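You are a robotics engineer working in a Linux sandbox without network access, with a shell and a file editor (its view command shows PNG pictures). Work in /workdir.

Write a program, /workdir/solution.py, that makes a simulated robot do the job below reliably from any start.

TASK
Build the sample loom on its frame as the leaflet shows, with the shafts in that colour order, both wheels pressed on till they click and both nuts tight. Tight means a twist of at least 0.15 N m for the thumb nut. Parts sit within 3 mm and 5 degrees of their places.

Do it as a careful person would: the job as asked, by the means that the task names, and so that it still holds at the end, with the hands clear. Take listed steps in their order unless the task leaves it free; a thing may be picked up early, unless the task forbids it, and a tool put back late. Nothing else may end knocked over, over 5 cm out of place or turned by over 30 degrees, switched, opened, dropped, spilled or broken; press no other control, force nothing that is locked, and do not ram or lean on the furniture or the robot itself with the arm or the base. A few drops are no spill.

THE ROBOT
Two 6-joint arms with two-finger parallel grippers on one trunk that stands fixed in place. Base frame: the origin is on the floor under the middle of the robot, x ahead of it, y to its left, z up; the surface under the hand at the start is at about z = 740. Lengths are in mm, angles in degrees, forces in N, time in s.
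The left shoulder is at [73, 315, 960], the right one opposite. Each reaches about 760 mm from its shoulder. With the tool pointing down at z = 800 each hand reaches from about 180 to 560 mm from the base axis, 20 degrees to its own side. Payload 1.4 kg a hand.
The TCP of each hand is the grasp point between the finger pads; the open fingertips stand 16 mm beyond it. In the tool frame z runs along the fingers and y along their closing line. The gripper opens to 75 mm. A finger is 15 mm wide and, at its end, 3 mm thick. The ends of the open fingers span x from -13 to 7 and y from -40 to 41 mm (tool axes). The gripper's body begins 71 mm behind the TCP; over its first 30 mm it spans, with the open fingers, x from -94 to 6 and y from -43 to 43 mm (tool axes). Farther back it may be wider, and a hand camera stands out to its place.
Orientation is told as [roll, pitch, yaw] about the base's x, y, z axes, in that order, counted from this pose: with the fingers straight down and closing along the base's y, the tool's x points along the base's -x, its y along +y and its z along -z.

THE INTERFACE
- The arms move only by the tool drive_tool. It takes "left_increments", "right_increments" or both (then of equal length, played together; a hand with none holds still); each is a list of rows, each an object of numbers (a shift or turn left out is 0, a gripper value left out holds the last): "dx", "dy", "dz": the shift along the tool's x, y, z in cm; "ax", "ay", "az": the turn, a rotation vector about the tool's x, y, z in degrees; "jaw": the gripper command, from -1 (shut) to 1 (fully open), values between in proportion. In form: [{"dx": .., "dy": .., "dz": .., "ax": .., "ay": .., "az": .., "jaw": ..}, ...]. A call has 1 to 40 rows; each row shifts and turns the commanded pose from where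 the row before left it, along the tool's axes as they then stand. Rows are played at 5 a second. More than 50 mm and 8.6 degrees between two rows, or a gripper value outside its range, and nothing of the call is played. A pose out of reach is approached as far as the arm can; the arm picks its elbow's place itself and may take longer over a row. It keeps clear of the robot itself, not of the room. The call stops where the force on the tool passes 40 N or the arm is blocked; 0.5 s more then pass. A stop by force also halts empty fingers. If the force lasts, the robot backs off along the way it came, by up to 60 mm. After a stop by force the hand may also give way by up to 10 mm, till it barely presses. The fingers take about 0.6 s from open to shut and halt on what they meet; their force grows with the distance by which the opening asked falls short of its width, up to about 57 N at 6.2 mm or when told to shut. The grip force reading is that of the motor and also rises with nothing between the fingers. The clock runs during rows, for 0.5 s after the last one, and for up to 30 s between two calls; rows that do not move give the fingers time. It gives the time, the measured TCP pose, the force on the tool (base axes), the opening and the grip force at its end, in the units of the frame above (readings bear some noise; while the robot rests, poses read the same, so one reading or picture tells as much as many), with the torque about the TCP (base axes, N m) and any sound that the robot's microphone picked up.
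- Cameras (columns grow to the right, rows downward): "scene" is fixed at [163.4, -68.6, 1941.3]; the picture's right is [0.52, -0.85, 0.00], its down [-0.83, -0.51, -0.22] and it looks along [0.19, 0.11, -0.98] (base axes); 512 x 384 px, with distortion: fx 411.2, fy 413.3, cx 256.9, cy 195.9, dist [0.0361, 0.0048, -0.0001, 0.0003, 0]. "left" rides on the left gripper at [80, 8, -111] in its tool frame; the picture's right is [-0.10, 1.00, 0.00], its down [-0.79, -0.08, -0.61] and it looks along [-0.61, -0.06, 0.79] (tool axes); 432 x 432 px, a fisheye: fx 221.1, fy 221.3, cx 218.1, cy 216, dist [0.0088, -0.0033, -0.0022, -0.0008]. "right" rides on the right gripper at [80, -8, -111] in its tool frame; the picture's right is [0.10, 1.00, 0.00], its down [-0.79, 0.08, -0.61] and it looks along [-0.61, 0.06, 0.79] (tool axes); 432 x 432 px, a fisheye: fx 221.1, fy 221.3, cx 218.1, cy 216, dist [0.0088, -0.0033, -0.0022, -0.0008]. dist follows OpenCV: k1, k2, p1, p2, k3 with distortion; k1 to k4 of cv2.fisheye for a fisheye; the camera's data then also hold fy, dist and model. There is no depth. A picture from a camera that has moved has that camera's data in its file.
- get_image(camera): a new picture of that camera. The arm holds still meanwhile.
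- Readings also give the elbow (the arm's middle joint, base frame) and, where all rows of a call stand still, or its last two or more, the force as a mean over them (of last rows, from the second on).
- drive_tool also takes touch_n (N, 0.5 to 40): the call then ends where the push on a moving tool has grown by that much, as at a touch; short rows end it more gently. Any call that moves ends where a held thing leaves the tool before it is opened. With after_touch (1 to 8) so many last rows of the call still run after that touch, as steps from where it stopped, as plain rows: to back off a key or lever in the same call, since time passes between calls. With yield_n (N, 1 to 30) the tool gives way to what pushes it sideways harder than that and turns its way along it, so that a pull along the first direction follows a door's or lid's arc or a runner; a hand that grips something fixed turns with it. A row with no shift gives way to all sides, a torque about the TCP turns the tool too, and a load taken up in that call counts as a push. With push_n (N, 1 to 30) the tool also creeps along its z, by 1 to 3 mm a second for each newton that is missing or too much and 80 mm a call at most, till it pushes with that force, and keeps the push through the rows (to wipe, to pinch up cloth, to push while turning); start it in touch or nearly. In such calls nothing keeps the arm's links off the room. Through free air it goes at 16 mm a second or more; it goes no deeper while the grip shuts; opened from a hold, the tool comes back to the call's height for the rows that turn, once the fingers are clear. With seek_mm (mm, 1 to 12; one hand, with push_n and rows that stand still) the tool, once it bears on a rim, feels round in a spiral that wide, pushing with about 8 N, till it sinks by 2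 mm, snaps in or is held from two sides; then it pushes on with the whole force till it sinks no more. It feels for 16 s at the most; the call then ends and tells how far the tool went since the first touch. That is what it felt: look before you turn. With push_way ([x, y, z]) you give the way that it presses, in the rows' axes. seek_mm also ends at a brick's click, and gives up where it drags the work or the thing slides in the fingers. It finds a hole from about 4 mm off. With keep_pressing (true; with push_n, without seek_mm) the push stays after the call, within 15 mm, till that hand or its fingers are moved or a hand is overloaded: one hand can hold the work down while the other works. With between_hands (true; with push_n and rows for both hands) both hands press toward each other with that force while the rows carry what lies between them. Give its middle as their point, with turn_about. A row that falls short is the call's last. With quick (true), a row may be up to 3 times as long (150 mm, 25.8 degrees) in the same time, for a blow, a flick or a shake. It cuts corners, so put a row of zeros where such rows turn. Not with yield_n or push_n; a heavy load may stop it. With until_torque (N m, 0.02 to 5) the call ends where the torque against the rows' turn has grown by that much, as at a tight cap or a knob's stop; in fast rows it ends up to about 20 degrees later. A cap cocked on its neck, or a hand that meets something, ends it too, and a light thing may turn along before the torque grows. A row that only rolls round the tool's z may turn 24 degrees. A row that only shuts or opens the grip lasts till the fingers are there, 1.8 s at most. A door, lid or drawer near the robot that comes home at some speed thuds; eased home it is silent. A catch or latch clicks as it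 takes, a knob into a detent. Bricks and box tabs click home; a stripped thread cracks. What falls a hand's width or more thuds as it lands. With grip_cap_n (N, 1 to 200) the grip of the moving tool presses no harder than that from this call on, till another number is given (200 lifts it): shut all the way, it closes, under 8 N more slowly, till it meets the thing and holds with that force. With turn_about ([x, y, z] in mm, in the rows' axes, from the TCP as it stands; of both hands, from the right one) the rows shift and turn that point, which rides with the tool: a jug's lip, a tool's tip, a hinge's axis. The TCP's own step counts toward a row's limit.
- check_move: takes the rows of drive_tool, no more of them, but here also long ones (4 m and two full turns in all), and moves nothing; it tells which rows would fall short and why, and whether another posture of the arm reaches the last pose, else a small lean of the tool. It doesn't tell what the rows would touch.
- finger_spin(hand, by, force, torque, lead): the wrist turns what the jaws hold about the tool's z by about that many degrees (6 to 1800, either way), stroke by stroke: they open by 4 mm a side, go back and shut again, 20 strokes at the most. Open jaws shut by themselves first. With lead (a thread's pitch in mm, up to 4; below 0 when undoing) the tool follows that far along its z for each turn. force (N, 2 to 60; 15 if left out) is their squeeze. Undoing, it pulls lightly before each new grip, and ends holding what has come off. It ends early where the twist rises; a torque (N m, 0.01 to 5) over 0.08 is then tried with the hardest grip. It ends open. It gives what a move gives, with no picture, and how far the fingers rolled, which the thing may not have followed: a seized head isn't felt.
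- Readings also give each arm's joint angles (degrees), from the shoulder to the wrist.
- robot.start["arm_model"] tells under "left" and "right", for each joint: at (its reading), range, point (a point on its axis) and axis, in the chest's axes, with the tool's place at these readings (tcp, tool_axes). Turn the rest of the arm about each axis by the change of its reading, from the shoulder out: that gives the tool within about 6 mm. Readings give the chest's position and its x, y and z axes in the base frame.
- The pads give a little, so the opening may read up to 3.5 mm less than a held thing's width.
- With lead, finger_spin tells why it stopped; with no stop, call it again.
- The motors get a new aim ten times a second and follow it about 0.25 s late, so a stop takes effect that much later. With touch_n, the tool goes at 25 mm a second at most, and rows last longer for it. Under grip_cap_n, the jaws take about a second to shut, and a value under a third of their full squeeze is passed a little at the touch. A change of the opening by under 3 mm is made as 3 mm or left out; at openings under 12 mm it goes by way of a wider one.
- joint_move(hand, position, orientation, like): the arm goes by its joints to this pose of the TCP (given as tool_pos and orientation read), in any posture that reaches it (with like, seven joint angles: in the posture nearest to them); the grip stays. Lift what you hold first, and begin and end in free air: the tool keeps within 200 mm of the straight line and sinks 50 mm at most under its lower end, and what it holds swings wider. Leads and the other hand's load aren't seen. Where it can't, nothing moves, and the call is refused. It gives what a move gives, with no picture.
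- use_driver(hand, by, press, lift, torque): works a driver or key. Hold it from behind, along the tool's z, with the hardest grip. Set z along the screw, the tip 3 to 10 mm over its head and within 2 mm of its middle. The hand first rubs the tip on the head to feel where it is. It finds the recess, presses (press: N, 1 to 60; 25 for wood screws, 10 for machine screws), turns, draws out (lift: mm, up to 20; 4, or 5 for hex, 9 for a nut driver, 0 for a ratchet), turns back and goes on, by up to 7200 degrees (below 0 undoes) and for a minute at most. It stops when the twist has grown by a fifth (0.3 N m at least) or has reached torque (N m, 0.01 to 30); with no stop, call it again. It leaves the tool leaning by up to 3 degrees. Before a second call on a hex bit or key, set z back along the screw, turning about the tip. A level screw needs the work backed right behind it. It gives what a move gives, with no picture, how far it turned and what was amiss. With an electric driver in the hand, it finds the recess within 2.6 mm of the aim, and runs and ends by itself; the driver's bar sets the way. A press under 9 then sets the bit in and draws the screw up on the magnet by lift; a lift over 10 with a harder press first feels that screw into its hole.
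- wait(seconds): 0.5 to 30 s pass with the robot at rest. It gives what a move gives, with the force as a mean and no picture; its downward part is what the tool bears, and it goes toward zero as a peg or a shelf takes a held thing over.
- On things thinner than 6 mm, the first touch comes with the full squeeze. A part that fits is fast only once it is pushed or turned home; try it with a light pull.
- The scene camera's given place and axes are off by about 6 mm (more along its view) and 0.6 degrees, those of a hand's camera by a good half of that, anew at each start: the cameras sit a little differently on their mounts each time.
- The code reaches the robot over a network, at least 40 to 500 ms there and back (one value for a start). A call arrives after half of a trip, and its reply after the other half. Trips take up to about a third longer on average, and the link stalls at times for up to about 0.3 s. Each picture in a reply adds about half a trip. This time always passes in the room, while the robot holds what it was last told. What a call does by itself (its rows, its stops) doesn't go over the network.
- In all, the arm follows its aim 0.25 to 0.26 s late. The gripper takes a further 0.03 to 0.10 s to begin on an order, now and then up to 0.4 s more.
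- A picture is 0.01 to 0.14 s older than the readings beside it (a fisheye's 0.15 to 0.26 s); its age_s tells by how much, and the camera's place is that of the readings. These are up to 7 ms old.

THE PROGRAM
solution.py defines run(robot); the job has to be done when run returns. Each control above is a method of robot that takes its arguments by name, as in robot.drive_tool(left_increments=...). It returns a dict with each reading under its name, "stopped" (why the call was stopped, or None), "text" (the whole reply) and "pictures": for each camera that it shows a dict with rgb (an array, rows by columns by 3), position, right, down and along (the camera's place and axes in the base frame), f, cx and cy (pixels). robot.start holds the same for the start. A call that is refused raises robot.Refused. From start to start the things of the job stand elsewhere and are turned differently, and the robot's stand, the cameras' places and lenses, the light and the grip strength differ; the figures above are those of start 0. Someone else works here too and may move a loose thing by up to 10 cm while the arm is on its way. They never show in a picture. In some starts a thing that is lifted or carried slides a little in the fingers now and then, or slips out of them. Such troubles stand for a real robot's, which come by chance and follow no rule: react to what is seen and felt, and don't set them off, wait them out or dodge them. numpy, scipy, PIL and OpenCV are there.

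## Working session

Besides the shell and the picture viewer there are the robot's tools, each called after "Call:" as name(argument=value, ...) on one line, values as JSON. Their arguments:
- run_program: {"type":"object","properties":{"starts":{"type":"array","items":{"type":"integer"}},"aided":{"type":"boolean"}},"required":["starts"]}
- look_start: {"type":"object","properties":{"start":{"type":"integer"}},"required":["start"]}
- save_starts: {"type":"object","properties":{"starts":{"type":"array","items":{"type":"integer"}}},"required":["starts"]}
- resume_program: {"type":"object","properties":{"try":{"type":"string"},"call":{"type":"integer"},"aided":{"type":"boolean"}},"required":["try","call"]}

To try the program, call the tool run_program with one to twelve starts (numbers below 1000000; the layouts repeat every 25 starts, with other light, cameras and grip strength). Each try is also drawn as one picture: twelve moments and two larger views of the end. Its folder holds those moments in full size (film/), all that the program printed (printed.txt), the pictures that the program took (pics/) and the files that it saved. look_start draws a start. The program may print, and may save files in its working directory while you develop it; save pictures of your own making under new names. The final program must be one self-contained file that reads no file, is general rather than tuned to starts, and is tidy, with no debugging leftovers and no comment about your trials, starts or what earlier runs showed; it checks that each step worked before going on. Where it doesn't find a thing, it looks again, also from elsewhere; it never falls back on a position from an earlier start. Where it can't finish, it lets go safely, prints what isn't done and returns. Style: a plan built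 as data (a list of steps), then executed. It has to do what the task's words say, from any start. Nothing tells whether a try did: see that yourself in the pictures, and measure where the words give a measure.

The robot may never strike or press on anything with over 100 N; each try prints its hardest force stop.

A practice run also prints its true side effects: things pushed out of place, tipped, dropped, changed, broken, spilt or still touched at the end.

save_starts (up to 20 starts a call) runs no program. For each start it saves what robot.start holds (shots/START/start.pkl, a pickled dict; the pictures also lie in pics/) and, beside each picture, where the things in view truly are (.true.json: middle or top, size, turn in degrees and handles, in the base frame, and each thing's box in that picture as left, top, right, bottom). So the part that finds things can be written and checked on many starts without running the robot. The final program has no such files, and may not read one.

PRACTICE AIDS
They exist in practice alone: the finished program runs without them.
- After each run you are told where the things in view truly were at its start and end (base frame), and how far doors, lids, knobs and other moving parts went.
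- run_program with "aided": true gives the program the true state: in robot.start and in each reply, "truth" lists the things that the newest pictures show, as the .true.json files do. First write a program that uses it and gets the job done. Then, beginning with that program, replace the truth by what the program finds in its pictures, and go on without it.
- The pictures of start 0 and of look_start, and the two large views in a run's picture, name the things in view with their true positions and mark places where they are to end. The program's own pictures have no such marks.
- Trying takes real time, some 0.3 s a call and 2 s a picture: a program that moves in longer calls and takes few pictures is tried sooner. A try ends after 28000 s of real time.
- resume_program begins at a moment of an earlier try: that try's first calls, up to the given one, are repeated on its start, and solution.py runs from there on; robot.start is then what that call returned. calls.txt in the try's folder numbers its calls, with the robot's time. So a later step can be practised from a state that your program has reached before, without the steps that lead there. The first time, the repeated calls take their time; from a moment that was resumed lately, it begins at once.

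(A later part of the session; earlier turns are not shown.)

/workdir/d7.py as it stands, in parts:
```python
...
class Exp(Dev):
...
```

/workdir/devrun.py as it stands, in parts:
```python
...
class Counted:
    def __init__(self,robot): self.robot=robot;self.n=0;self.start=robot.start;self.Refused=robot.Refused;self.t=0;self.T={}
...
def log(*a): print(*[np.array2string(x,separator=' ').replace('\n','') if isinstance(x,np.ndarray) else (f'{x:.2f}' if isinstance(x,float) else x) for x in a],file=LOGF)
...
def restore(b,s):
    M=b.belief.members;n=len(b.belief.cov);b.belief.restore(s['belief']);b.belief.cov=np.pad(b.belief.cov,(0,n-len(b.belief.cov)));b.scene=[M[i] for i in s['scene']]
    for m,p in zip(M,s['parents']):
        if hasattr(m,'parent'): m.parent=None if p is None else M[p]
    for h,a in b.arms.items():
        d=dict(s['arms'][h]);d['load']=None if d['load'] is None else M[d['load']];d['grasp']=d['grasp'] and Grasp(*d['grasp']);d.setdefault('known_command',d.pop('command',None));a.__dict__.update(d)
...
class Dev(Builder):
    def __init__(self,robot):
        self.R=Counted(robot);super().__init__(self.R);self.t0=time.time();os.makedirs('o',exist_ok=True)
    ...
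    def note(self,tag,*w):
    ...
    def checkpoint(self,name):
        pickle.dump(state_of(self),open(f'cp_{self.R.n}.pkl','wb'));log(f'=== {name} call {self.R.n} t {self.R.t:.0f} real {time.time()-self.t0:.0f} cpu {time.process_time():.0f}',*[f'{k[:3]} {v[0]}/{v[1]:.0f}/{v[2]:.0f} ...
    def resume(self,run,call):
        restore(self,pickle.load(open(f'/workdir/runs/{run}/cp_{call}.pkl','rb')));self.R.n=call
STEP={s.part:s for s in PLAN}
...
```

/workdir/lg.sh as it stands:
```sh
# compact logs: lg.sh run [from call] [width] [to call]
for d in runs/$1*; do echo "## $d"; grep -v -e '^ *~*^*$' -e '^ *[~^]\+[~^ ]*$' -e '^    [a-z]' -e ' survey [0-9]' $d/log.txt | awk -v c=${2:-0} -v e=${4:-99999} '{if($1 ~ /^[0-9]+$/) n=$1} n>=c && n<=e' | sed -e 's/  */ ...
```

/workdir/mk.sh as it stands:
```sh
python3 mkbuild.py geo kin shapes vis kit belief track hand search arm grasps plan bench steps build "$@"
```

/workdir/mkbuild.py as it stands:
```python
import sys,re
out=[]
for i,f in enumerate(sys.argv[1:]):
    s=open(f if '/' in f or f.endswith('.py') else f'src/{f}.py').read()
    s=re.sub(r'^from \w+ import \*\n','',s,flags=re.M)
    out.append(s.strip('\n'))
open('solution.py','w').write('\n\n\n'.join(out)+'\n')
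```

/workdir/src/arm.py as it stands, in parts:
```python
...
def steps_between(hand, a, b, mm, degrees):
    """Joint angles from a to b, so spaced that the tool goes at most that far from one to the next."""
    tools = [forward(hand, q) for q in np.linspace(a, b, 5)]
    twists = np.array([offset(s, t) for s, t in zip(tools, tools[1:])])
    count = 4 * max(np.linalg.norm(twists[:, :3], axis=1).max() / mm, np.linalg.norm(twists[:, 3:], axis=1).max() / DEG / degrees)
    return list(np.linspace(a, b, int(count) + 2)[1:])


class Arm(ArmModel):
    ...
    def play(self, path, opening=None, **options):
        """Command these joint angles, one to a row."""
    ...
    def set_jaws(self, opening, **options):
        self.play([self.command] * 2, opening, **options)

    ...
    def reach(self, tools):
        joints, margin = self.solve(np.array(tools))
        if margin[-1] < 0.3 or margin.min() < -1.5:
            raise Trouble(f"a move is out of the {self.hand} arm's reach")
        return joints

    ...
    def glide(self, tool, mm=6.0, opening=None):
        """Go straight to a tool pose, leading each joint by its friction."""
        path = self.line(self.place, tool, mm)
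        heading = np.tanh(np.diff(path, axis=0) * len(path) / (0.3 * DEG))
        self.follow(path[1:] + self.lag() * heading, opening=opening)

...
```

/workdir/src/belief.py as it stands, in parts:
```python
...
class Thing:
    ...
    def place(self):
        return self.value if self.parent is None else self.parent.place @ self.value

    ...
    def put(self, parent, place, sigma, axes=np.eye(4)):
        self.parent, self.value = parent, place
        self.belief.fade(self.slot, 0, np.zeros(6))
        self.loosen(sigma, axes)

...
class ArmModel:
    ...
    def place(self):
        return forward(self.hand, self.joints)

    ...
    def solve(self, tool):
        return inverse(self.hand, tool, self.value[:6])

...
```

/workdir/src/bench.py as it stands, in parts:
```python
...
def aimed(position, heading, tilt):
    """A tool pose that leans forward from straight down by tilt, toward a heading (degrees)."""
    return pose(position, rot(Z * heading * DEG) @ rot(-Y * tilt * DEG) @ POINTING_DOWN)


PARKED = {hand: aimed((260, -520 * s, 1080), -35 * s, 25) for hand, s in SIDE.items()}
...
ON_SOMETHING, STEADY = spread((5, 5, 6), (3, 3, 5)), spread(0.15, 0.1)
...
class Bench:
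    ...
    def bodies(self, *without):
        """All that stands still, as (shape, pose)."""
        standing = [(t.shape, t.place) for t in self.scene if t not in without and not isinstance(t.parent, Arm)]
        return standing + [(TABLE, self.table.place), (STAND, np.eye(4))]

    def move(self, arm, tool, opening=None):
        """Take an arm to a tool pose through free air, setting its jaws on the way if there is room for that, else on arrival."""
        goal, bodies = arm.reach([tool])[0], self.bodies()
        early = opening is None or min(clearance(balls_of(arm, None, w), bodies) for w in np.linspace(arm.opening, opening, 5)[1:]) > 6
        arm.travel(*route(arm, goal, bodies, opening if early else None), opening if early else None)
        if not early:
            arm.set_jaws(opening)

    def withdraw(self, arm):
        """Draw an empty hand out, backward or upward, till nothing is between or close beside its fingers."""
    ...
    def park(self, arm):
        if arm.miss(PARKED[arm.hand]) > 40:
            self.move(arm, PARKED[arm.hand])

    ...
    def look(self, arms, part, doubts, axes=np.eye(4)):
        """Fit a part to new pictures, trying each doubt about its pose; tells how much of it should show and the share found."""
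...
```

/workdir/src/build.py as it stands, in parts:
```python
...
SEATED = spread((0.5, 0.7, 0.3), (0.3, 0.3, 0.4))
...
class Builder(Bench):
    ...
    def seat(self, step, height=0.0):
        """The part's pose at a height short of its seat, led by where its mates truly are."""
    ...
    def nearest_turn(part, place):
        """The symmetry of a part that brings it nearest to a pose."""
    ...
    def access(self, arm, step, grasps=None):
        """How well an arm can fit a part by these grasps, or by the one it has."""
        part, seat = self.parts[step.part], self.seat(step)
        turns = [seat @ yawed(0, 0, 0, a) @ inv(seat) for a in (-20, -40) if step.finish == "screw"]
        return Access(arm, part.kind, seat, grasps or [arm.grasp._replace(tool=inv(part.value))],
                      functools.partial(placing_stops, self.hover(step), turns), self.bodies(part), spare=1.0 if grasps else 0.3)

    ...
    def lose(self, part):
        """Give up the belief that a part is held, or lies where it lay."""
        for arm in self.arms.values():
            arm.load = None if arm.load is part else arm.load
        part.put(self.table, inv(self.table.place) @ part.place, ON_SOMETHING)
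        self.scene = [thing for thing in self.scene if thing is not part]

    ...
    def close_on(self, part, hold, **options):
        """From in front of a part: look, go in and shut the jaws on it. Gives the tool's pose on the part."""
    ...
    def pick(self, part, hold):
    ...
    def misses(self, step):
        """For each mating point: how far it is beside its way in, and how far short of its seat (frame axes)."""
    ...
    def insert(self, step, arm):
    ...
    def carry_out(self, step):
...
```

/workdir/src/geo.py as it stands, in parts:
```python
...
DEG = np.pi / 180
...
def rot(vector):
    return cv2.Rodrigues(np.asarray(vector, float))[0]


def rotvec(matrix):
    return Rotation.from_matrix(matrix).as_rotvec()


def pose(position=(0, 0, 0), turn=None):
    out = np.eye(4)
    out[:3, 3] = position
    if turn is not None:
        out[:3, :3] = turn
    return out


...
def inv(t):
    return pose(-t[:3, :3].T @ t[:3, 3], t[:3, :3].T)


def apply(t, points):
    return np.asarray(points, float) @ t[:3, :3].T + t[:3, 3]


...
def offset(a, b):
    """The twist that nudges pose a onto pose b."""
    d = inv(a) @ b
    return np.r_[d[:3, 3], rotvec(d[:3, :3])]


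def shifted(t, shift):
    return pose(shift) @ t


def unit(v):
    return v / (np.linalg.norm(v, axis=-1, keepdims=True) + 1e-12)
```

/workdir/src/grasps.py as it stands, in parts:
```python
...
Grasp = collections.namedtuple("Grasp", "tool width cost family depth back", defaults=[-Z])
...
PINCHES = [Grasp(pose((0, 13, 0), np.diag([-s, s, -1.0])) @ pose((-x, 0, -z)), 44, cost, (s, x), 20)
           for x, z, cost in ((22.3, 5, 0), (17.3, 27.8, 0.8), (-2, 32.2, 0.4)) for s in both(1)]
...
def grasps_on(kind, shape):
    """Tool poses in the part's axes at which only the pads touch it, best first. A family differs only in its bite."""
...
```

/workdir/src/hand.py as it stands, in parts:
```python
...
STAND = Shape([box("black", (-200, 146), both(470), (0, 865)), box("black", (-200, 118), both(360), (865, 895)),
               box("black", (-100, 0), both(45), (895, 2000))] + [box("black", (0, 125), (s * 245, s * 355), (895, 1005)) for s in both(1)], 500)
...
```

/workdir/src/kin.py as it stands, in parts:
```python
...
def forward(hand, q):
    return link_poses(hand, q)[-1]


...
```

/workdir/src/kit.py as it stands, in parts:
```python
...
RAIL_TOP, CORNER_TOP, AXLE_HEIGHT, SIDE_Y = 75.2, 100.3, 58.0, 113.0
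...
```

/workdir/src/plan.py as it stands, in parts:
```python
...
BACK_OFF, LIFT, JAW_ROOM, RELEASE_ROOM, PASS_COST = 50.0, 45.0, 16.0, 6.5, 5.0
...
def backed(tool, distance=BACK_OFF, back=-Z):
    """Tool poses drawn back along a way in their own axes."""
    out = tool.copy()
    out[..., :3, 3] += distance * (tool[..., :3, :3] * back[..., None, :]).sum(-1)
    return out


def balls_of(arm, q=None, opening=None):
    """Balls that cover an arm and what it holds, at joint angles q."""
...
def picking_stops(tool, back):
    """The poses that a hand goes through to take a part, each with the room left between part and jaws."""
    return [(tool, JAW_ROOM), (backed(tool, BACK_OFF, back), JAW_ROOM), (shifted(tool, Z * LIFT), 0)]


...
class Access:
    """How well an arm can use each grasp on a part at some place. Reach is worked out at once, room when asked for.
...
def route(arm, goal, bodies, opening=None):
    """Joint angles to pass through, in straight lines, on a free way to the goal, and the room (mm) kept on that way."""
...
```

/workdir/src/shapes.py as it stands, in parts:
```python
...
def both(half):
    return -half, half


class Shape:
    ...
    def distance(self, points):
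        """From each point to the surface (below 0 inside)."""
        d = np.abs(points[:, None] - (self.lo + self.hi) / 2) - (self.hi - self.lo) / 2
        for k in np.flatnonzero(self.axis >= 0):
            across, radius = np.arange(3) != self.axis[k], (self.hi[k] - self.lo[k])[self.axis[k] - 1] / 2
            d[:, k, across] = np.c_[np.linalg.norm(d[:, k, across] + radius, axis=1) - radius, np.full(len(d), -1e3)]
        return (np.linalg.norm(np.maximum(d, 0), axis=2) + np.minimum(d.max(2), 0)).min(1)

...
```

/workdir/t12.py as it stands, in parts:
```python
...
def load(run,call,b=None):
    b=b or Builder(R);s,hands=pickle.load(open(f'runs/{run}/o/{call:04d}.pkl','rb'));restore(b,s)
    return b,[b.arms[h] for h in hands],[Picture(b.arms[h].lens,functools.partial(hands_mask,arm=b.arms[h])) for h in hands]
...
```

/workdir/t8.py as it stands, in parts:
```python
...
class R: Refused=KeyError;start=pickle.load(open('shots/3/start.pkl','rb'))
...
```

```bash
cd /workdir; cat d7.py; cat t12.py; cat sh2.py
```

```text
def wrench(arm):
    tau=(arm.command-arm.q)*STIFFNESS
    return np.linalg.solve(jacobian(arm.hand,arm.joints).T,tau)
class Exp(Dev):
    def sweep(self,arm,axis,grasps,opening):
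        best=(0,);bodies=self.bodies(self.nut)
        for g in grasps:
            A=np.arange(360,0,-10);q,m=arm.solve(np.array([axis@yawed(0,0,0,a)@g for a in A]))
            ok=[mm>4 and clearance(arm_balls(arm.hand,qq,opening),bodies,4)>2.5 for qq,mm in zip(q,m)]
            run=0
            for k in range(72):
                run=run+1 if ok[k%36] else 0
                if run>best[0]: best=(run,g,A[k%36]+10*(run-1),A[k%36])
        return best[1:]
    def turn(self,arm,axis,g,a0,a1,push,step_deg=7,**o):
        J=arm.reach([axis@yawed(0,0,0,a)@g for a in np.linspace(a0,a1,int(abs(a1-a0)/step_deg)+2)])
        head=np.tanh(np.gradient(J,axis=0)/(0.1*DEG));point=inv(g)[:3,3]
        arm.follow([arm.aim(q)+arm.lag()*h+arm.strain(q,point,-axis[:3,2]*push) for q,h in zip(J,head)],**o)
    def start_thread(self,step,arm,tool_at):
        nut=self.nut=arm.load
        self.work_in(step,arm,tool_at,2.0,0.8);self.gauge(step,arm)
        self.work_in(step,arm,tool_at,3.0,1.0);self.gauge(step,arm)
        self.checkpoint('nut on stud')
        return self.screw(step,arm)
    def screw(self,step,arm):
        nut=self.nut=self.parts[step.part]
        def axis(): return self.seat(step,max(self.height(step),0))
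        g=inv(nut.value);ax=axis();ax=ax@inv(self.nearest_turn(nut,ax))
        a=0
        while a>-150 and arm.solve(ax@yawed(0,0,0,a-10)@g)[1]>4 and clearance(arm_balls(arm.hand,arm.solve(ax@yawed(0,0,0,a-10)@g)[0],40),self.bodies(nut),4)>2.5: a-=10
        self.turn(arm,ax,g,0,a,2.0,5);log('first stroke',a,*self.misses(step),wrench(arm));self.gauge(step,arm)
        total=-a
        G=[x for x in grasps_on('nut',nut.shape) if x.family[1]==0 and x.cost<0.8 and abs(x.cost*60-round(x.cost*60))<1e-6]
        g,a0,a1=self.sweep(arm,axis(),[x.tool for x in G],42);log('sweep',g[:3,3],g[:3,2],a0,a1)
        arm.relax();nut.put(self.frame,inv(self.frame.place)@nut.place,LYING_STILL);self.let_go(arm);self.withdraw(arm)
        self.look([arm,arm.other],nut,[STEADY,spread(3,2)]);log('let go',*self.misses(step))
        self.move(arm,shifted(axis()@yawed(0,0,0,a0)@g,Z*30),42)
        self.look([arm],nut,[STEADY]);arm.glide(axis()@yawed(0,0,0,a0)@g)
        cap=12;tight=0
        for k in range(30):
            ax=axis();arm.set_jaws(0,grip_cap_n=cap);w=arm.opening;gf=arm.reply[arm.hand+'_gripper_force'];p0=inv(ax@yawed(0,0,0,a0)@g)@arm.place
            self.turn(arm,ax,g,a0,a1,1.5);total+=a0-a1
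            W=wrench(arm);d=offset(ax@yawed(0,0,0,a1),arm.place@inv(g))/spread(1,1)
            log('stroke',k,total,'w',w,gf,'start',p0[:3,3],'lag',d,'F',W[:3],'T',float(W[5]),np.array(arm.reply[arm.hand+'_torque'])*1000)
            if W[5]<-220:
                tight+=1;cap=(12,20,30,45,200,200)[min(tight,5)]
            arm.play([arm.q]*2);arm.set_jaws(42)
            if k%2 or tight:
                self.look([arm,arm.other],nut,[spread((0.3,0.3,1.5),0.3)]);log('   nut',*self.misses(step))
            if tight>4 or 'crack' in arm.reply['text']: break
            self.turn(arm,ax,g,a1,a0,0,8)
        self.withdraw(arm);self.checkpoint('screwed');raise Done()
class Done(Exception): pass
def run(robot):
    b=Exp(robot);s=int(os.getcwd().split('start')[-1])
    names=['left post','right post','castle top','left nut'] if s%25==0 and s>200 else [st.part for st in PLAN[:4]]
    try:
        b.find_strays=lambda:b.scene.extend(p for p in b.parts.values() if p not in b.scene)
        b.survey();b.checkpoint('survey')
        b.parts['left nut'],b.parts['right nut']=b.parts['right nut'],b.parts['left nut']
        for n in names: b.carry_out(STEP[n]);b.checkpoint(n)
    except Done: pass
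    except Exception:
        log(traceback.format_exc())
import sys; sys.path.insert(0,'/workdir')
from t8 import *
import glob
exec(open('devrun.py').read())
def load(run,call,b=None):
    b=b or Builder(R);s,hands=pickle.load(open(f'runs/{run}/o/{call:04d}.pkl','rb'));restore(b,s)
    return b,[b.arms[h] for h in hands],[Picture(b.arms[h].lens,functools.partial(hands_mask,arm=b.arms[h])) for h in hands]
def calls(run): return sorted(int(f[-8:-4]) for f in glob.glob(f'runs/{run}/o/*.pkl'))
def tiles(T,cols,s=0.5,name='v/a.png'):
    T=[cv2.resize(t,None,fx=s,fy=s,interpolation=cv2.INTER_AREA) for t in T]
    while len(T)%cols: T.append(T[0]*0)
    cv2.imwrite(name,np.vstack([np.hstack(T[i:i+cols]) for i in range(0,len(T),cols)]))
import sys,cv2,numpy as np
run=sys.argv[1];ims=[cv2.imread(f'runs/{run}/o/{int(c):04d}.jpg') for c in sys.argv[2].split(',')]
s=float(sys.argv[3]) if len(sys.argv)>3 else 0.6
cols=int(sys.argv[4]) if len(sys.argv)>4 else 2
tiles=[]
for c,im in zip(sys.argv[2].split(','),ims):
    for k in range(im.shape[1]//864):
        t=cv2.resize(im[:,k*864:(k+1)*864],None,fx=s,fy=s,interpolation=cv2.INTER_AREA);cv2.putText(t,f'{c}.{k}',(4,16),0,0.55,(0,255,255),2);tiles.append(t)
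while len(tiles)%cols: tiles.append(tiles[0]*0)
cv2.imwrite('v/a.png',np.vstack([np.hstack(tiles[i:i+cols]) for i in range(0,len(tiles),cols)]))
```

```bash
cd /workdir; sh lg.sh 025_start150 40 150 | grep -v ' look ' | head -70
```

```text
## runs/025_start150
 40 96s chain right c=1.9 p=[-0 -3 5] z=[0 0 -1] y=[-1 0 -0] |
 48 118s closing [-0.9 -0 -0.9 -0.3 -0 -0.3] [-0 -0 0 0 -0 -0]
 52 124s chain right c=0.0 p=[-0 -2 5] z=[-0 0 -1] y=[-1 -0 0] |
 63 147s at [[-0.1 0.1] [2.8 0.2]] [42.4 35.5]
 67 154s at [[-1 -0.3] [-0.5 -0.3]] [37.5 36.5]
 68 160s entered [[0.6 1 0 ] [-0.4 1 0 ]] [13.8 12.6]
 69 162s glided [[1.1 1.1 0 ] [0.2 1.1 0 ]] [2.1 1.4]
 70 163s glided [[1.3 1.2 0 ] [0.3 1.2 0 ]] [2.3 1.4]
 71 169s worked 3.00 [[1.2 1 0 ] [0.2 1 0 ]] [2.3 1.6]
 72 175s worked 4.00 [[1.4 0.7 0 ] [0.2 0.7 0 ]] [2.2 1.7]
 75 176s at [[0.2 1.8] [-0.1 1.8]] [2.9 0.9]
 81 184s released [0.2 1.6 1.6 0.3 -0 -0 ]
=== front roller call 81 t 184 real 282 cpu 34
 81 184s chain right c=1.5 p=[-0 -3 4] z=[0 0.2 -1 ] y=[-1 0 -0] |
 91 209s closing [0.4 0.5 -0.8 0 -0.2 0.1] [-0.2 -0.1 0.1 0.1 -0.2 -0.2]
 95 214s chain right c=0.0 p=[-0 -3 5] z=[-0 0.2 -1 ] y=[-1 -0 0] |
 106 236s at [[-0.5 1.1] [0.7 1.1]] [36 36.7]
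 107 243s entered [[4.8 2.9 0 ] [3.9 3 0 ]] [28.3 24.4]
 108 248s worked 2.00 [[-0.6 -0.3 0 ] [-1.5 -0.3 0 ]] [19.2 18.2]
 109 251s glided [[2.4 -0.7 0 ] [-0.1 -0.7 0 ]] [-0.1 0.5]
 112 252s at [[-0 -0.8] [0.8 -0.8]] [0.5 -0.3]
 118 260s released [0.4 -1.3 -0.1 0.1 0 0.1]
=== back roller call 118 t 260 real 420 cpu 39
 118 260s chain right c=7.7 p=[-0 -12 10] z=[0 0.5 -0.9] y=[-1 0 -0] |
 129 304s closing [0.1 -0.4 -0.5 0.2 0.1 -0.1] [0.2 -0.1 0.6 -0.6 0.3 0.2]
 133 309s chain right c=0.0 p=[0 -12 9] z=[0 0.5 -0.8] y=[-1 0 -0] |
 145 334s at [[3.4 0 2.2]] [21.5]
 149 340s at [[2 0 0.3]] [21.6]
 153 346s at [[1.5 0 -0.3]] [21]
 154 352s entered [[-0.2 0 0.6]] [4.6]
 155 353s glided [[0.7 0 0.6]] [0.9]
 158 355s at [[0.2 0 0.5]] [1.2]
 164 363s released [0.2 -1.6 0.8 -0.8 0 -0.2]
 164 363s chain left c=3.2 p=[-19 13 -12] z=[0.7 0 -0.7] y=[0 -1 0] |
 >> drive_tool left hand out of reach, approached as far as the arm can: row 6 (row 6: the arm would meet the robot's body; short by 21.0 mm and 7.0 d
 166 371s TROUBLE the left arm was stopped: out of reach
 169 375s chain right c=4.4 p=[-1 -12 4] z=[0.2 0.8 -0.6] y=[-1 0 -0.3] |
 177 404s closing [-0.8 -0.3 0.6 0 0.1 -0 ] [0.1 0.1 0.3 -0.5 0.1 -0.1]
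 181 411s chain right c=0.0 p=[-1 -10 2] z=[0.1 0.9 -0.4] y=[-1 0 -0.3] |
 190 429s at [[-0.1 0 1.5]] [22.4]
 194 435s at [[0.5 0 -0.3]] [22.3]
 195 441s entered [[-1.4 0 -4 ]] [8.4]
 196 446s worked 2.00 [[-1.6 0 -0.7]] [7.6]
 197 452s worked 3.00 [[-3.5 0 3.9]] [3.1]
 198 454s glided [[-2.5 0 -1.9]] [0.2]
 201 455s at [[-2.8 0 -0.5]] [1.7]
 207 463s released [-3.7 -2 -1.5 6.8 0 -0.8]
 207 463s chain left c=3.2 p=[-19 13 -12] z=[0.7 0 -0.7] y=[0 -1 0] |
 >> drive_tool left hand out of reach, approached as far as the arm can: row 5 (row 5: the arm would meet the robot's body; short by 4.0 mm and 2.0 de
 209 471s TROUBLE the left arm was stopped: out of reach
 212 476s chain right c=4.4 p=[-1 -12 4] z=[0.2 0.8 -0.6] y=[-1 0 -0.3] |
 216 494s TROUBLE it is not where it was
 223 513s found wheel 0.39 [327.4 -133.2 791.5] [-0 17.6 0.3]
 227 528s found wheel 0.28 [327.4 -133.2 791.5] [0 17.6 0.3]
 230 533s found wheel 0.39 [327.4 -133.2 791.5] [0 17.6 0.3]
 233 546s found wheel 0.68 [321.7 -131 761.9] [1.9 -89 0.7]
 236 554s chain right c=5.2 p=[5 -12 0] z=[-0.6 0.8 -0 ] y=[-0 0 1] |
 244 580s closing [-0.8 -0.8 -0.8 -0.1 -0.1 -0.2] [0.1 0.2 0.1 -0.7 0 0.2]
 248 587s chain right c=0.0 p=[6 -12 -0] z=[-0.6 0.8 -0 ] y=[-0 0 1] |
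 257 604s at [[-0.2 0 1.1]] [23.6]
 258 610s entered [[-1.3 0 0.4]] [5.3]
 259 611s glided [[-1.1 0 0.3]] [-1.7]
 262 612s at [[-1.2 0 0.4]] [-1.7]
 268 620s released [-2.3 1.2 0.2 -0.3 0 -0.1]
 268 620s chain left c=3.2 p=[-7 13 22] z=[-0.9 0 -0.5] y=[0 -1 0] |
 >> drive_tool left hand out of reach, approached as far as the arm can: row 14 (row 14: the arm would meet the robot's body; short by 6.0 mm and 5.0 
 271 634s TROUBLE the left arm was stopped: out of reach
 274 640s chain right c=4.4 p=[5 -12 0] z=[-0.6 0.8 -0 ] y=[-0 0 1] |
 278 657s TROUBLE it is not where it was
```

```bash
cd /workdir; sh lg.sh 025_start137 40 150 | grep -v ' look ' | tail -62
```

```text
 >> drive_tool heard: snap
 217 508s pinch 42.60 28.10 ['snap']
 217 508s pinch 42.60 28.10 ['snap']
 217 508s pinch 42.60 28.10 ['snap']
=== front wheel call 219 t 513 real 869 cpu 81
 219 513s chain right c=6.0 p=[-0 -8 6] z=[0 0.6 -0.8] y=[-1 0 -0] |
 234 547s closing [-1.6 -1.3 -0.4 0.3 -0.2 0 ] [0.1 -0.5 1 -0.4 0.3 0.2]
 238 553s chain right c=0.0 p=[-0 -8 8] z=[-0 0.6 -0.8] y=[-1 -0 0] |
 252 586s at [[1.5 0 -4.9]] [19.9]
 256 593s at [[-0.1 0 -0.7]] [19.9]
 257 598s entered [[0.3 0 -0.3]] [5.9]
 258 600s glided [[0.9 0 -0.4]] [1.3]
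 261 601s at [[0.5 0 0.1]] [1.4]
 267 610s released [0.7 -1.8 -0.3 0.4 -0 -0.7]
 267 610s chain right c=1.8 p=[17 13 15] z=[0.5 0 -0.9] y=[0 1 0] |
 278 643s closing [-1.1 0.2 0.7 0 -0.6 -0.2] [-0.2 -0.7 1.1 -0.6 0.1 -0.2]
 279 649s pinch 43.70 16.90 []
 280 650s pinch 43.30 26.60 []
 281 651s pinch 42.90 33.30 []
 282 652s pinch 42.60 56.10 []
 284 657s TROUBLE found no way to press it on
 286 659s chain right c=3.6 p=[-1 2 5] z=[0.3 0 -1 ] y=[1 0 0.3] |
 294 681s closing [-0.5 -0.2 0.5 0.1 0 0.4] [-0.3 -0.7 0.8 -0 -0.1 -0.2]
 298 686s chain right c=0.0 p=[-1 3 4] z=[0.3 0 -1 ] y=[1 -0 0.3] |
 310 709s at [[5.4 0 17.4]] [26.7]
 314 716s at [[7.3 0 8.9]] [26.3]
 318 723s at [[4.5 0 15.4]] [26.8]
 319 729s entered [[2.7 0 20.7]] [24.2]
 320 735s worked 2.00 [[3.9 0 19.5]] [24]
 323 743s entered [[5 0 19.2]] [25]
 324 750s worked 2.50 [[6.1 0 19.3]] [23.9]
 327 758s entered [[7.1 0 17.5]] [24]
 328 765s worked 3.00 [[8.6 0 19 ]] [22.7]
 331 774s entered [[7.2 0 13 ]] [23.8]
 332 781s worked 3.50 [[8.6 0 17.9]] [18.9]
 338 789s at [[7.8 0 18.2]] [22.3]
 342 796s at [[8 0 18]] [22.4]
 346 803s at [[7.8 0 18 ]] [22.9]
 347 809s entered [[6.7 0 19 ]] [21]
 348 815s worked 2.00 [[8.3 0 19.4]] [20]
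 351 824s entered [[8.1 0 17.5]] [21.7]
 352 830s worked 2.50 [[9.8 0 19.1]] [20]
 355 839s entered [[9.2 0 16.7]] [21.9]
 356 846s worked 3.00 [[11.3 0 18.6]] [18.6]
 359 855s entered [[10 0 11.5]] [20.9]
 360 862s worked 3.50 [[22.9 0 19.5]] [7.9]
 361 868s worked 2.00 [[22.4 0 19.4]] [9.2]
 362 874s worked 3.00 [[22.5 0 19.2]] [8.6]
 363 879s worked 4.00 [[22.7 0 19.3]] [8]
 366 880s at [[22.9 0 20 ]] [9.9]
 368 887s TROUBLE it would not go in
 368 887s TROUBLE found no way to hold it that reaches its place
 368 887s TROUBLE found no way to hold it that reaches its place
 368 887s TROUBLE found no way to hold it that reaches its place
Traceback (most recent call last):
<run_path>.Trouble: found no way to hold it that reaches its place
```

```bash
cd /workdir; grep -n -e heard -e pinch -e released runs/025_start13[67]/log.txt | cut -c1-140; sed -n '279,285p' runs/025_start137/calls.txt | cut -c1-260; sed -n '165,168p' runs/025_start150/calls.txt | cut -c1-400; cat runs/025_start137/printed.txt | tail -5 | cut -c1-300; ls runs/025_start137
```

```text
runs/025_start136/log.txt:28:  74   156s released [ 0.4 -0.7  0.9 -0.2 -0.  -0.1]
runs/025_start136/log.txt:48: 118   247s released [ 1.   0.  -0.6  0.3 -0.   0.4]
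runs/025_start136/log.txt:70: 168   360s released [ 0.2 -1.3  0.6  0.   0.  -1.3]
runs/025_start136/log.txt:75: 179   396s pinch 43.50 16.20 []
runs/025_start136/log.txt:76: 180   397s pinch 43.20 27.60 []
runs/025_start136/log.txt:77:   >> drive_tool heard: snap
runs/025_start136/log.txt:78: 181   398s pinch 42.30 34.60 ['snap']
runs/025_start136/log.txt:79: 181   398s pinch 42.30 34.60 ['snap']
runs/025_start136/log.txt:98: 229   491s released [ 0.3 -0.9  0.   0.4 -0.  -1.3]
runs/025_start136/log.txt:103: 241   526s pinch 43.20 16.60 []
runs/025_start136/log.txt:104:   >> drive_tool heard: snap
runs/025_start136/log.txt:105: 242   528s pinch 42.30 28.90 ['snap']
runs/025_start136/log.txt:106: 242   528s pinch 42.30 28.90 ['snap']
runs/025_start136/log.txt:107: 242   528s pinch 42.30 28.90 ['snap']
runs/025_start137/log.txt:31:  78   167s released [ 0.3 -0.9  0.7 -0.1 -0.  -0.1]
runs/025_start137/log.txt:49: 117   252s released [ 0.3 -2.5  0.9 -0.1  0.  -0.1]
runs/025_start137/log.txt:83: 204   466s released [ 0.1 -1.9 -0.7 -1.  -0.  -0.2]
runs/025_start137/log.txt:88: 216   507s pinch 43.30 16.90 []
runs/025_start137/log.txt:89:   >> drive_tool heard: snap
runs/025_start137/log.txt:90: 217   508s pinch 42.60 28.10 ['snap']
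runs/025_start137/log.txt:91: 217   508s pinch 42.60 28.10 ['snap']
runs/025_start137/log.txt:92: 217   508s pinch 42.60 28.10 ['snap']
runs/025_start137/log.txt:111: 267   610s released [ 0.7 -1.8 -0.3  0.4 -0.  -0.7]
runs/025_start137/log.txt:116: 279   649s pinch 43.70 16.90 []
runs/025_start137/log.txt:117: 280   650s pinch 43.30 26.60 []
runs/025_start137/log.txt:118: 281   651s pinch 42.90 33.30 []
runs/025_start137/log.txt:119: 282   652s pinch 42.60 56.10 []
279 648.7 s drive_tool
280 649.9 s drive_tool
281 651.2 s drive_tool
282 652.5 s drive_tool
283 654.1 s drive_tool
284 656.6 s drive_tool
285 657.9 s drive_tool
165 368.6 s drive_tool
166 370.7 s drive_tool
167 371.8 s joint_move
168 373.0 s drive_tool
calls.txt
cp_117.pkl
cp_219.pkl
cp_40.pkl
cp_78.pkl
film
film.png
log.txt
o
pics
printed.txt
solution.py
```

```bash
cd /workdir; ls runs/025_start137/o | grep jpg | tr '\n' ' '; python3 sh2.py 025_start137 267,274,277,293 0.6 3
```

```text
0006.jpg 0009.jpg 0012.jpg 0015.jpg 0018.jpg 0021.jpg 0025.jpg 0028.jpg 0031.jpg 0034.jpg 0037.jpg 0040.jpg 0044.jpg 0047.jpg 0052.jpg 0056.jpg 0062.jpg 0066.jpg 0072.jpg 0078.jpg 0084.jpg 0087.jpg 0093.jpg 0097.jpg 0104.jpg 0111.jpg 0117.jpg 0123.jpg 0126.jpg 0132.jpg 0135.jpg 0139.jpg 0141.jpg 0144.jpg 0151.jpg 0155.jpg 0160.jpg 0162.jpg 0165.jpg 0173.jpg 0178.jpg 0185.jpg 0189.jpg 0193.jpg 0198.jpg 0204.jpg 0210.jpg 0213.jpg 0223.jpg 0228.jpg 0232.jpg 0238.jpg 0245.jpg 0252.jpg 0256.jpg 0261.jpg 0267.jpg 0273.jpg 0276.jpg 0289.jpg 0292.jpg 0298.jpg 0302.jpg 0310.jpg 0314.jpg 0318.jpg 0338.jpg 0342.jpg 0346.jpg 0366.jpg [ WARN:0@0.017] global loadsave.cpp:275 findDecoder imread_('runs/025_start137/o/0274.jpg'): can't open/read file: check file path/integrity
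[ WARN:0@0.018] global loadsave.cpp:275 findDecoder imread_('runs/025_start137/o/0277.jpg'): can't open/read file: check file path/integrity
[ WARN:0@0.018] global loadsave.cpp:275 findDecoder imread_('runs/025_start137/o/0293.jpg'): can't open/read file: check file path/integrity
Traceback (most recent call last):
  File "/workdir/sh2.py", line 7, in <module>
    for k in range(im.shape[1]//864):
                   ^^^^^^^^
AttributeError: 'NoneType' object has no attribute 'shape'
```

```bash
cd /workdir; python3 sh2.py 025_start137 267,276,289,292,302 0.55 3
```

```text
(no output)
```

View /workdir/v/a.png

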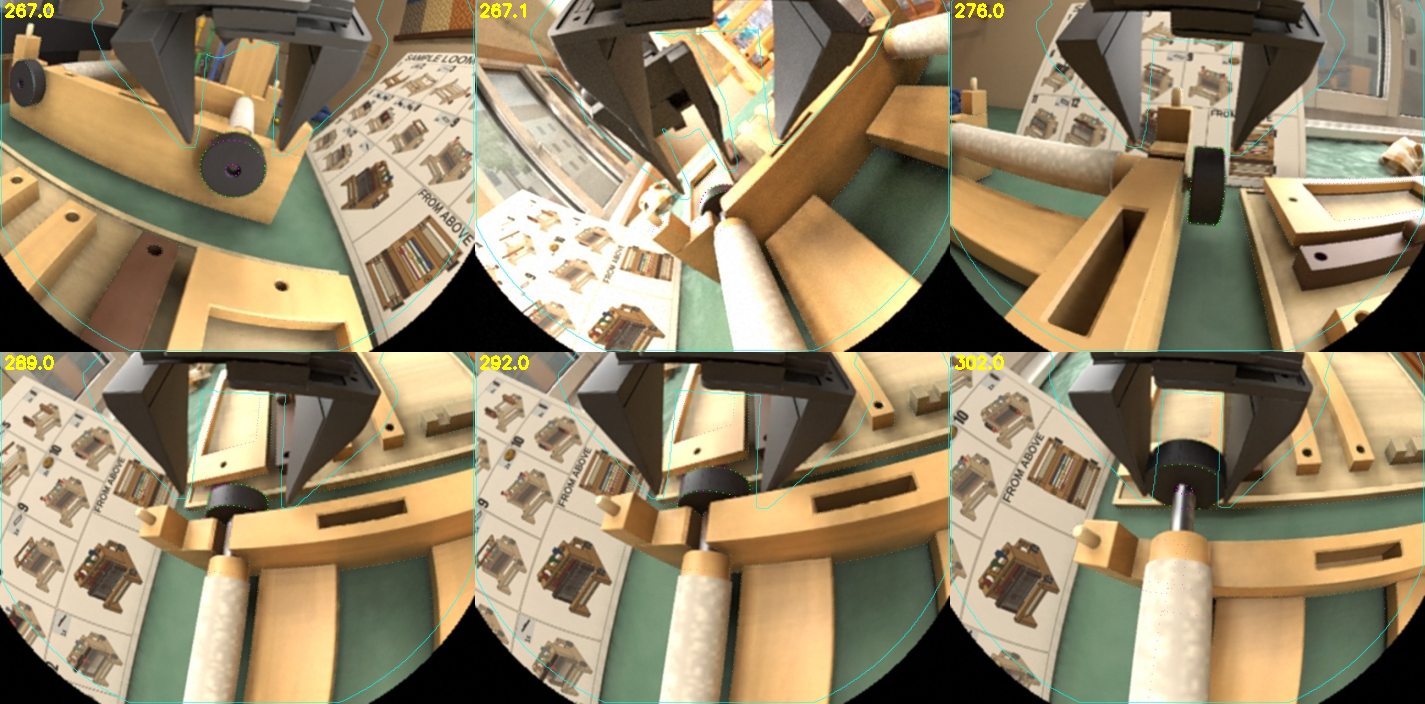

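```bash
cd /workdir; grep -h "robot's body" runs/0*/log.txt | cut -c1-260 | head; cat t8.py | head -30; cat > /tmp/a.py <<'E'
import sys; sys.path.insert(0,'/workdir')
from t12 import *
b,arms,P=load('025_start150',164)
st=STEP['front wheel'];w=b.parts[st.part];w.put(b.frame,st.seat@inv(b.nearest_turn(w,b.frame.place@st.seat)),SEATED)
rng=np.random.default_rng(0)
def off_rail(arm,q):
    x,_,z=apply(inv(b.frame.place)@forward(arm.hand,q),(-1,0,11));return rng.uniform() if z<RAIL_TOP-4 and abs(x-st.seat[0,3])>10 else np.inf
holds=[h for arm in b.arms.values() for h in Access(arm,'wheel',w.place,PINCHES,lambda *way:picking_stops(*way)[:2],b.bodies(),functools.partial(off_rail,arm)).holds(1)]
print(b.frame.place[:3,3])
for h in holds: print(h.arm.hand,round(h.cost,1),h.grasp.family,(w.place@h.grasp.tool)[:3,3],(w.place@h.grasp.tool)[:3,2],(w.place@h.grasp.tool)[:3,0])
h=min(holds,key=lambda h:h.cost);arm=h.arm
arm.other.q=arm.other.solve(PARKED[arm.other.hand])[0]
way,room=route(arm,arm.reach([backed(w.place@h.grasp.tool)])[0],b.bodies(),60);print(room,len(way))
for q in steps_between(arm.hand,arm.joints,way[0],1.6*room,room/3):
    B=balls_of(arm,q);d=STAND.distance(B[:,:3])-B[:,3];k=d.argmin();print((q/DEG).round(),forward(arm.hand,q)[:3,3],round(d[k]),B[k])
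b=Builder(R);restore(b,pickle.load(open('runs/025_start250/cp_156.pkl','rb')))
for n in ('left nut','right nut'):
  nut=b.parts[n];G=grasps_on('nut',nut.shape);print(n,nut.place[:3,3])
  for arm in b.arms.values():
    print(arm.hand,'pick',len(Access(arm,'nut',nut.place,G,picking_stops,b.bodies(nut)).holds(1)),[len(b.access(arm,STEP[s],G).holds(1)) for s in ('left nut','right nut')])
E
python3 /tmp/a.py
```

```text
   >> drive_tool left hand out of reach, approached as far as the arm can: row 3 (row 3: the arm would meet the robot's body; short by 11.0 mm and 0.0 degrees)
   >> drive_tool left hand out of reach, approached as far as the arm can: row 1 (row 1: the arm would meet the robot's body; short by 18.0 mm and 7.0 degrees)
   >> drive_tool left hand out of reach, approached as far as the arm can: row 1 (row 1: the arm would meet the robot's body; short by 26.0 mm and 5.0 degrees)
   >> drive_tool left hand out of reach, approached as far as the arm can: row 6 (row 6: the arm would meet the robot's body; short by 21.0 mm and 7.0 degrees)
   >> drive_tool left hand out of reach, approached as far as the arm can: row 5 (row 5: the arm would meet the robot's body; short by 4.0 mm and 2.0 degrees)
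   >> drive_tool left hand out of reach, approached as far as the arm can: row 14 (row 14: the arm would meet the robot's body; short by 6.0 mm and 5.0 degrees)
import sys; sys.path.insert(0,'src')
from build import *
import json,time
np.set_printoptions(precision=1,suppress=True)
import pickle
class R: Refused=KeyError;start=pickle.load(open('shots/3/start.pkl','rb'))
def layout(s,yaw=0):
    b=Builder(R)
    T=[t for c in ('scene','left','right') for t in json.load(open(f'shots/{s}/pics/000_{c}.true.json'))['things']]
    c=min([t['centre'] for t in T if t['name']=='cross beam']);r=[t for t in T if t['name']=='reed'][0];tp=[t for t in T if t['name']=='castle top'][0]
    for k,v in dict(tray=yawed(c[0],c[1],740),frame=yawed(c[0]+26,c[1]+330,740,yaw),rack=yawed(*r['centre'][:2],740,r['yaw']+90)).items(): b.fixtures[k].value=v
    if tp['tilt']: b.parts['castle top'].put(b.table,yawed(*tp['centre'][:2],751,tp['yaw']%180-90)@pose(turn=rot(X*4*DEG))if 0 else pose((*tp['centre'][:2],751),rot(Y*4*DEG))@yawed(0,0,0,tp['yaw']%180-90),spread(1,1))
    b.parts['right nut'].value=yawed(345,-50,0)
    b.fixtures['leaflet'].value=b.frame.value@yawed(248,0,0)@LEAFLET_LEAN;b.scene=list(b.fixtures.values())+list(b.parts.values());return b
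if __name__=='__main__':
  for s,yaw in eval(sys.argv[1]):
    b=layout(s,yaw);print('start',s,b.frame.place[:2,3])
    for st in PLAN:
        t=time.time()
        if len(sys.argv)<3 or any(w in st.part for w in sys.argv[2:]):
          try: print('  ',st.part,*[f'{h.arm.hand[0]} c={h.cost:.1f} p={h.grasp.tool[:3,3].round()} z={h.grasp.tool[:3,2].round(1)} |' for h in b.chain(st)],round(time.time()-t))
          except Trouble as e: print('  ',st.part,e,round(time.time()-t))
        b.parts[st.part].put(b.frame,st.seat,spread(1,1))
[437.7   3.1 731.8]
left 3.2 (-1, 22.3) [ 305.4 -120.7  785.4] [ 0.5  0.  -0.9] [0.9 0.  0.5]
left 4.1 (-1, 17.3) [ 298.9 -120.7  807.8] [ 0.5  0.  -0.9] [0.9 0.  0.5]
22 1
[ 71.  15. 104.  42.  95. -89.] [247.7 -70.3 928.4] 48 [  78.2  246.8 1095.2   42. ]
[ 72.  21. 101.  41.  99. -92.] [257.2 -82.2 910.6] 41 [141.1 -39.2 928.3   0. ]
[ 73.  27.  98.  41. 104. -95.] [265.4 -93.4 891.7] 34 [150.1 -45.7 905.8   0. ]
[ 74.  32.  94.  41. 109. -99.] [ 272.2 -103.6  871.8] 21 [159.1 -51.  881.1   0. ]
[  75.   38.   91.   41.  113. -102.] [ 277.5 -112.8  851. ] 16 [159.8 -53.8 872.8   0. ]
[  76.   44.   88.   40.  118. -105.] [ 281.5 -120.8  829.3] 8 [169.2 -92.4 864.   15. ]
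left nut [482.1 190.8 737.4]
left pick 0 [37, 17]
right pick 0 [16, 38]
right nut [579.1 194.8 735.8]
left pick 0 [37, 17]
right pick 0 [16, 38]
```

```bash
cd /workdir; cat > /tmp/a.py <<'E'
import sys; sys.path.insert(0,'/workdir')
from t12 import *
b=Builder(R);restore(b,pickle.load(open('runs/025_start250/cp_156.pkl','rb')))
P=b.parts;print(b.table.place[:3,3],b.fixtures['rack'].place[:3,3],rotvec(b.fixtures['rack'].place[:3,:3])/DEG,b.frame.place[:3,3])
for gone in (['blue shaft'],['blue shaft','green shaft'],['blue shaft','green shaft','yellow shaft','red shaft'],['front wheel','back wheel'],['front wheel','back wheel','blue shaft'],['front wheel','back wheel','blue shaft','green shaft'],['front wheel','back wheel','blue shaft','green shaft','yellow shaft','red shaft']):
 for n in ('left nut','right nut'):
  nut=b.parts[n];G=grasps_on('nut',nut.shape)
  print(gone,n,[len(Access(arm,'nut',nut.place,G,picking_stops,b.bodies(nut,*[P[g] for g in gone])).holds(1)) for arm in b.arms.values()])
E
python3 /tmp/a.py
```

```text
[-12.8  -0.4  -2. ] [298.  330.  732.7] [-0.   1.   0.3] [438.5   3.3 730.1]
['blue shaft'] left nut [3, 0]
['blue shaft'] right nut [3, 0]
['blue shaft', 'green shaft'] left nut [4, 0]
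['blue shaft', 'green shaft'] right nut [3, 0]
['blue shaft', 'green shaft', 'yellow shaft', 'red shaft'] left nut [4, 0]
['blue shaft', 'green shaft', 'yellow shaft', 'red shaft'] right nut [3, 0]
['front wheel', 'back wheel'] left nut [0, 0]
['front wheel', 'back wheel'] right nut [0, 0]
['front wheel', 'back wheel', 'blue shaft'] left nut [3, 0]
['front wheel', 'back wheel', 'blue shaft'] right nut [3, 0]
['front wheel', 'back wheel', 'blue shaft', 'green shaft'] left nut [4, 0]
['front wheel', 'back wheel', 'blue shaft', 'green shaft'] right nut [3, 0]
['front wheel', 'back wheel', 'blue shaft', 'green shaft', 'yellow shaft', 'red shaft'] left nut [4, 0]
['front wheel', 'back wheel', 'blue shaft', 'green shaft', 'yellow shaft', 'red shaft'] right nut [3, 0]
```

```bash
cd /workdir; python3 - <<'E'
s=open('d7.py').read()
s=s[:s.index('def run(robot)')]
s=s.replace("    def sweep(","""    def truth(self,*words):
        T=self.R.robot.get_image(camera='scene').get('truth') or [];self.R.n+=1
        T=T.get('things',T) if isinstance(T,dict) else T
        for t in T:
            if any(w in t['name'] for w in words): log('    truth',t['name'],t.get('centre'),t.get('yaw'),t.get('tilt'))
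    def pinches(self,slant,kinds,hug=0):
        out=[]
        for x,z,cost in kinds:
          for s in both(1):
            tool=pose((0,13,0),np.diag([-s,s,-1.0]))@pose((-x,0,-z))
            near=np.array([min(x,5.5+0*z),0,min(z,16)]);u=unit(apply(tool,near)*(1,0,1))
            about=pose(16*u+35*Y);tool=about@pose(turn=rot(np.cross(Y,u)*slant*DEG))@inv(about)@tool
            w=(44+20*np.sin(slant*DEG))/np.cos(slant*DEG)
            tool=tool@pose((0,-s*0.0,0))
            out.append(Grasp(tool,w,cost,(s,x),20))
        return out
    def pinch(self,step,slant,kinds,hug=0.0):
        wheel=self.parts[step.part];rng=np.random.default_rng(0)
        def off_rail(arm,q):
            x,_,z=apply(inv(self.frame.place)@forward(arm.hand,q),(-1,0,11));return rng.uniform() if z<RAIL_TOP-4 and abs(x-step.seat[0,3])>10 else np.inf
        holds=[hold for arm in self.arms.values() for hold in Access(arm,'wheel',wheel.place,self.pinches(slant,kinds),lambda *way:picking_stops(*way)[:2],self.bodies(),functools.partial(off_rail,arm)).holds(1)]
        log('pinch',slant,hug,[(h.arm.hand,round(h.cost,1),h.grasp.family) for h in holds])
        if not holds: return False
        hold=min(holds,key=lambda h:h.cost);arm=hold.arm;heard=len(arm.sounds);self.note('chain',[hold]);W=min(hold.grasp.width+JAW_ROOM,75)
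        self.move(arm,backed(wheel.place@hold.grasp.tool),W)
        sj=arm.set_jaws;arm.set_jaws=lambda *a,**k:None;self.close_on(wheel,hold);del arm.set_jaws
        if hug:
            arm.set_jaws(50);u=unit((inv(wheel.place)@arm.place)[:3,:3]@np.array([hold.grasp.family[1]-5.5,0,0]));arm.glide(shifted(arm.place,wheel.place[:3,:3]@u*hug),2.0)
        log('   tool in wheel',apply(inv(arm.place),wheel.place[:3,3]))
        for f in (8,14,20,26,32,40,200):
            arm.set_jaws(0,grip_cap_n=f);log('   ',f,arm.opening,arm.reply[arm.hand+'_gripper_force'],arm.sounds[heard:],apply(inv(arm.place),wheel.place[:3,3]),offset(wheel.place@hold.grasp.tool,arm.place)[3:]/DEG)
            if arm.sounds[heard:]: break
        self.truth('wheel','roller')
        arm.play([arm.command,arm.q,arm.q],W,grip_cap_n=200);self.withdraw(arm);self.look([arm],wheel,[STEADY]);self.truth('wheel','roller')
        return bool(arm.sounds[heard:])
    def sweep(""")
s=s.replace("log('   nut',*self.misses(step))","log('   nut',*self.misses(step));self.truth('nut')").replace("log('let go',*self.misses(step))","log('let go',*self.misses(step));self.truth('nut','castle')").replace("self.checkpoint('nut on stud')","self.truth('nut');self.checkpoint('nut on stud')")
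open('d8.py','w').write(s)
open('d9.py','w').write('''
def run(robot):
    b=Exp(robot);s=int(os.getcwd().split('start')[-1].split('_')[0])
    try:
        if s==137:
            restore(b,pickle.load(open('/workdir/runs/025_start137/o/0267.pkl','rb'))[0]);b.R.n=267
            st=STEP['back wheel'];w=b.parts[st.part];w.put(b.frame,st.seat@inv(b.nearest_turn(w,b.frame.place@st.seat)),SEATED)
            b.truth('wheel','roller');b.park(b.arms['left']);K=[(22.3,5,0)]
            b.pinch(st,0,[(24,5,0)]) or b.pinch(st,0,K,5.0) or b.pinch(st,15,K)
        else:
            b.resume('025_start250',156);p=b.parts['blue shaft'];arm=b.arms['left']
            h=min(Access(arm,p.kind,p.place,grasps_on(p.kind,p.shape),picking_stops,b.bodies(p)).holds(1),key=lambda h:h.cost)
            b.pick(p,h);b.move(arm,aimed((250,720,1020),50,25));b.lose(p);arm.set_jaws(75);b.checkpoint('blue gone')
            b.carry_out(STEP['left nut'])
    except Done: pass
    except Exception:
        log(traceback.format_exc())
''')
E
sh mk.sh devrun.py d8.py d9.py; cat > /tmp/a.py <<'E'
import sys; sys.path.insert(0,'/workdir')
from t12 import *
exec(open('d8.py').read())
b=Exp.__new__(Exp);Builder.__init__(b,R);load('025_start137',267,b)
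step=st=STEP['back wheel'];wheel=w=b.parts[st.part];w.put(b.frame,st.seat@inv(b.nearest_turn(w,b.frame.place@st.seat)),SEATED)
def off_rail(arm,q):
    x,_,z=apply(inv(b.frame.place)@forward(arm.hand,q),(-1,0,11));return 0 if z<RAIL_TOP-4 and abs(x-st.seat[0,3])>10 else np.inf
for sl in (0,10,15,20):
  holds=[h for arm in b.arms.values() for h in Access(arm,'wheel',w.place,b.pinches(sl,((22.3,5,0),(17.3,27.8,0.8),(-2,32.2,0.4))),lambda *way:picking_stops(*way)[:2],b.bodies(),functools.partial(off_rail,arm)).holds(1)]
  print(sl,[(h.arm.hand,round(h.cost,1),h.grasp.family) for h in holds])
print(b.arms['left'].solve(aimed((250,720,1020),50,25))[1])
E
python3 /tmp/a.py; ls runs | tail -3; ls runs | grep -v '_start[0-9]*$' | head -3
```

```text
0 [('right', np.float64(1.6), (1, 22.3))]
10 [('right', np.float64(0.9), (1, 22.3)), ('right', np.float64(1.2), (1, -2))]
15 [('right', np.float64(0.9), (1, 22.3)), ('right', np.float64(1.0), (1, -2))]
20 [('right', np.float64(1.6), (1, 22.3)), ('right', np.float64(0.9), (1, -2))]
16.373873601533546
025_start150
025_start225
025_start250
```

Call:
resume_program(try="025_start137", call=267, aided=true)

```text
start 137: the program ran to its end; ended at 702 s after 44 calls; force stops 0; side effects: none; picture: runs/026_start137/film.png
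truly, at the start (base frame, mm): heddle shaft middle [325.0, 130.0, 846.0], turned -88.0 degrees; heddle shaft middle [367.0, 131.0, 846.0], turned -88.0 degrees; heddle shaft middle [409.0, 133.0, 846.0], turned -88.0 degrees; heddle shaft middle [451.0, 135.0, 846.0], turned -88.0 degrees; reed middle [283.0, 128.0, 798.0], turned -88.0 degrees; castle post middle [526.0, 225.0, 848.0], turned -88.0 degrees; beater arm middle [528.0, 170.0, 818.0], turned -88.0 degrees; castle post middle [532.0, 60.0, 848.0], turned 92.0 degrees; beater arm middle [530.0, 115.0, 818.0], turned 92.0 degrees; apron roller middle [291.0, -536.0, 767.0], turned -180.0 degrees; cross beam middle [406.0, -530.0, 757.0], turned -90.0 degrees; apron roller middle [351.0, -536.0, 767.0], turned -180.0 degrees; cross beam middle [458.0, -530.0, 757.0], turned -90.0 degrees; beater cap middle [511.0, -530.0, 765.0], turned -90.0 degrees; castle top middle [584.0, -530.0, 764.0], turned -90.0 degrees; ratchet wheel middle [310.0, -11.0, 772.0], turned 2.0 degrees
truly, at the end (base frame, mm): heddle shaft middle [325.0, 130.0, 846.0], turned -88.0 degrees; heddle shaft middle [367.0, 131.0, 846.0], turned -88.0 degrees; heddle shaft middle [409.0, 133.0, 846.0], turned -88.0 degrees; heddle shaft middle [451.0, 135.0, 846.0], turned -88.0 degrees; reed middle [283.0, 128.0, 798.0], turned -88.0 degrees; castle post middle [526.0, 225.0, 848.0], turned -88.0 degrees; beater arm middle [528.0, 170.0, 818.0], turned -88.0 degrees; castle post middle [532.0, 60.0, 848.0], turned 92.0 degrees; beater arm middle [530.0, 115.0, 818.0], turned 92.0 degrees; apron roller middle [320.0, -207.0, 798.0], turned 180.0 degrees; cross beam middle [406.0, -530.0, 757.0], turned -90.0 degrees; apron roller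 middle [540.0, -208.0, 798.0], turned 0.0 degrees; cross beam middle [458.0, -530.0, 757.0], turned -90.0 degrees; beater cap middle [511.0, -530.0, 765.0], turned -90.0 degrees; castle top middle [584.0, -530.0, 764.0], turned -90.0 degrees; ratchet wheel middle [320.0, -336.0, 798.0], turned 0.0 degrees
```

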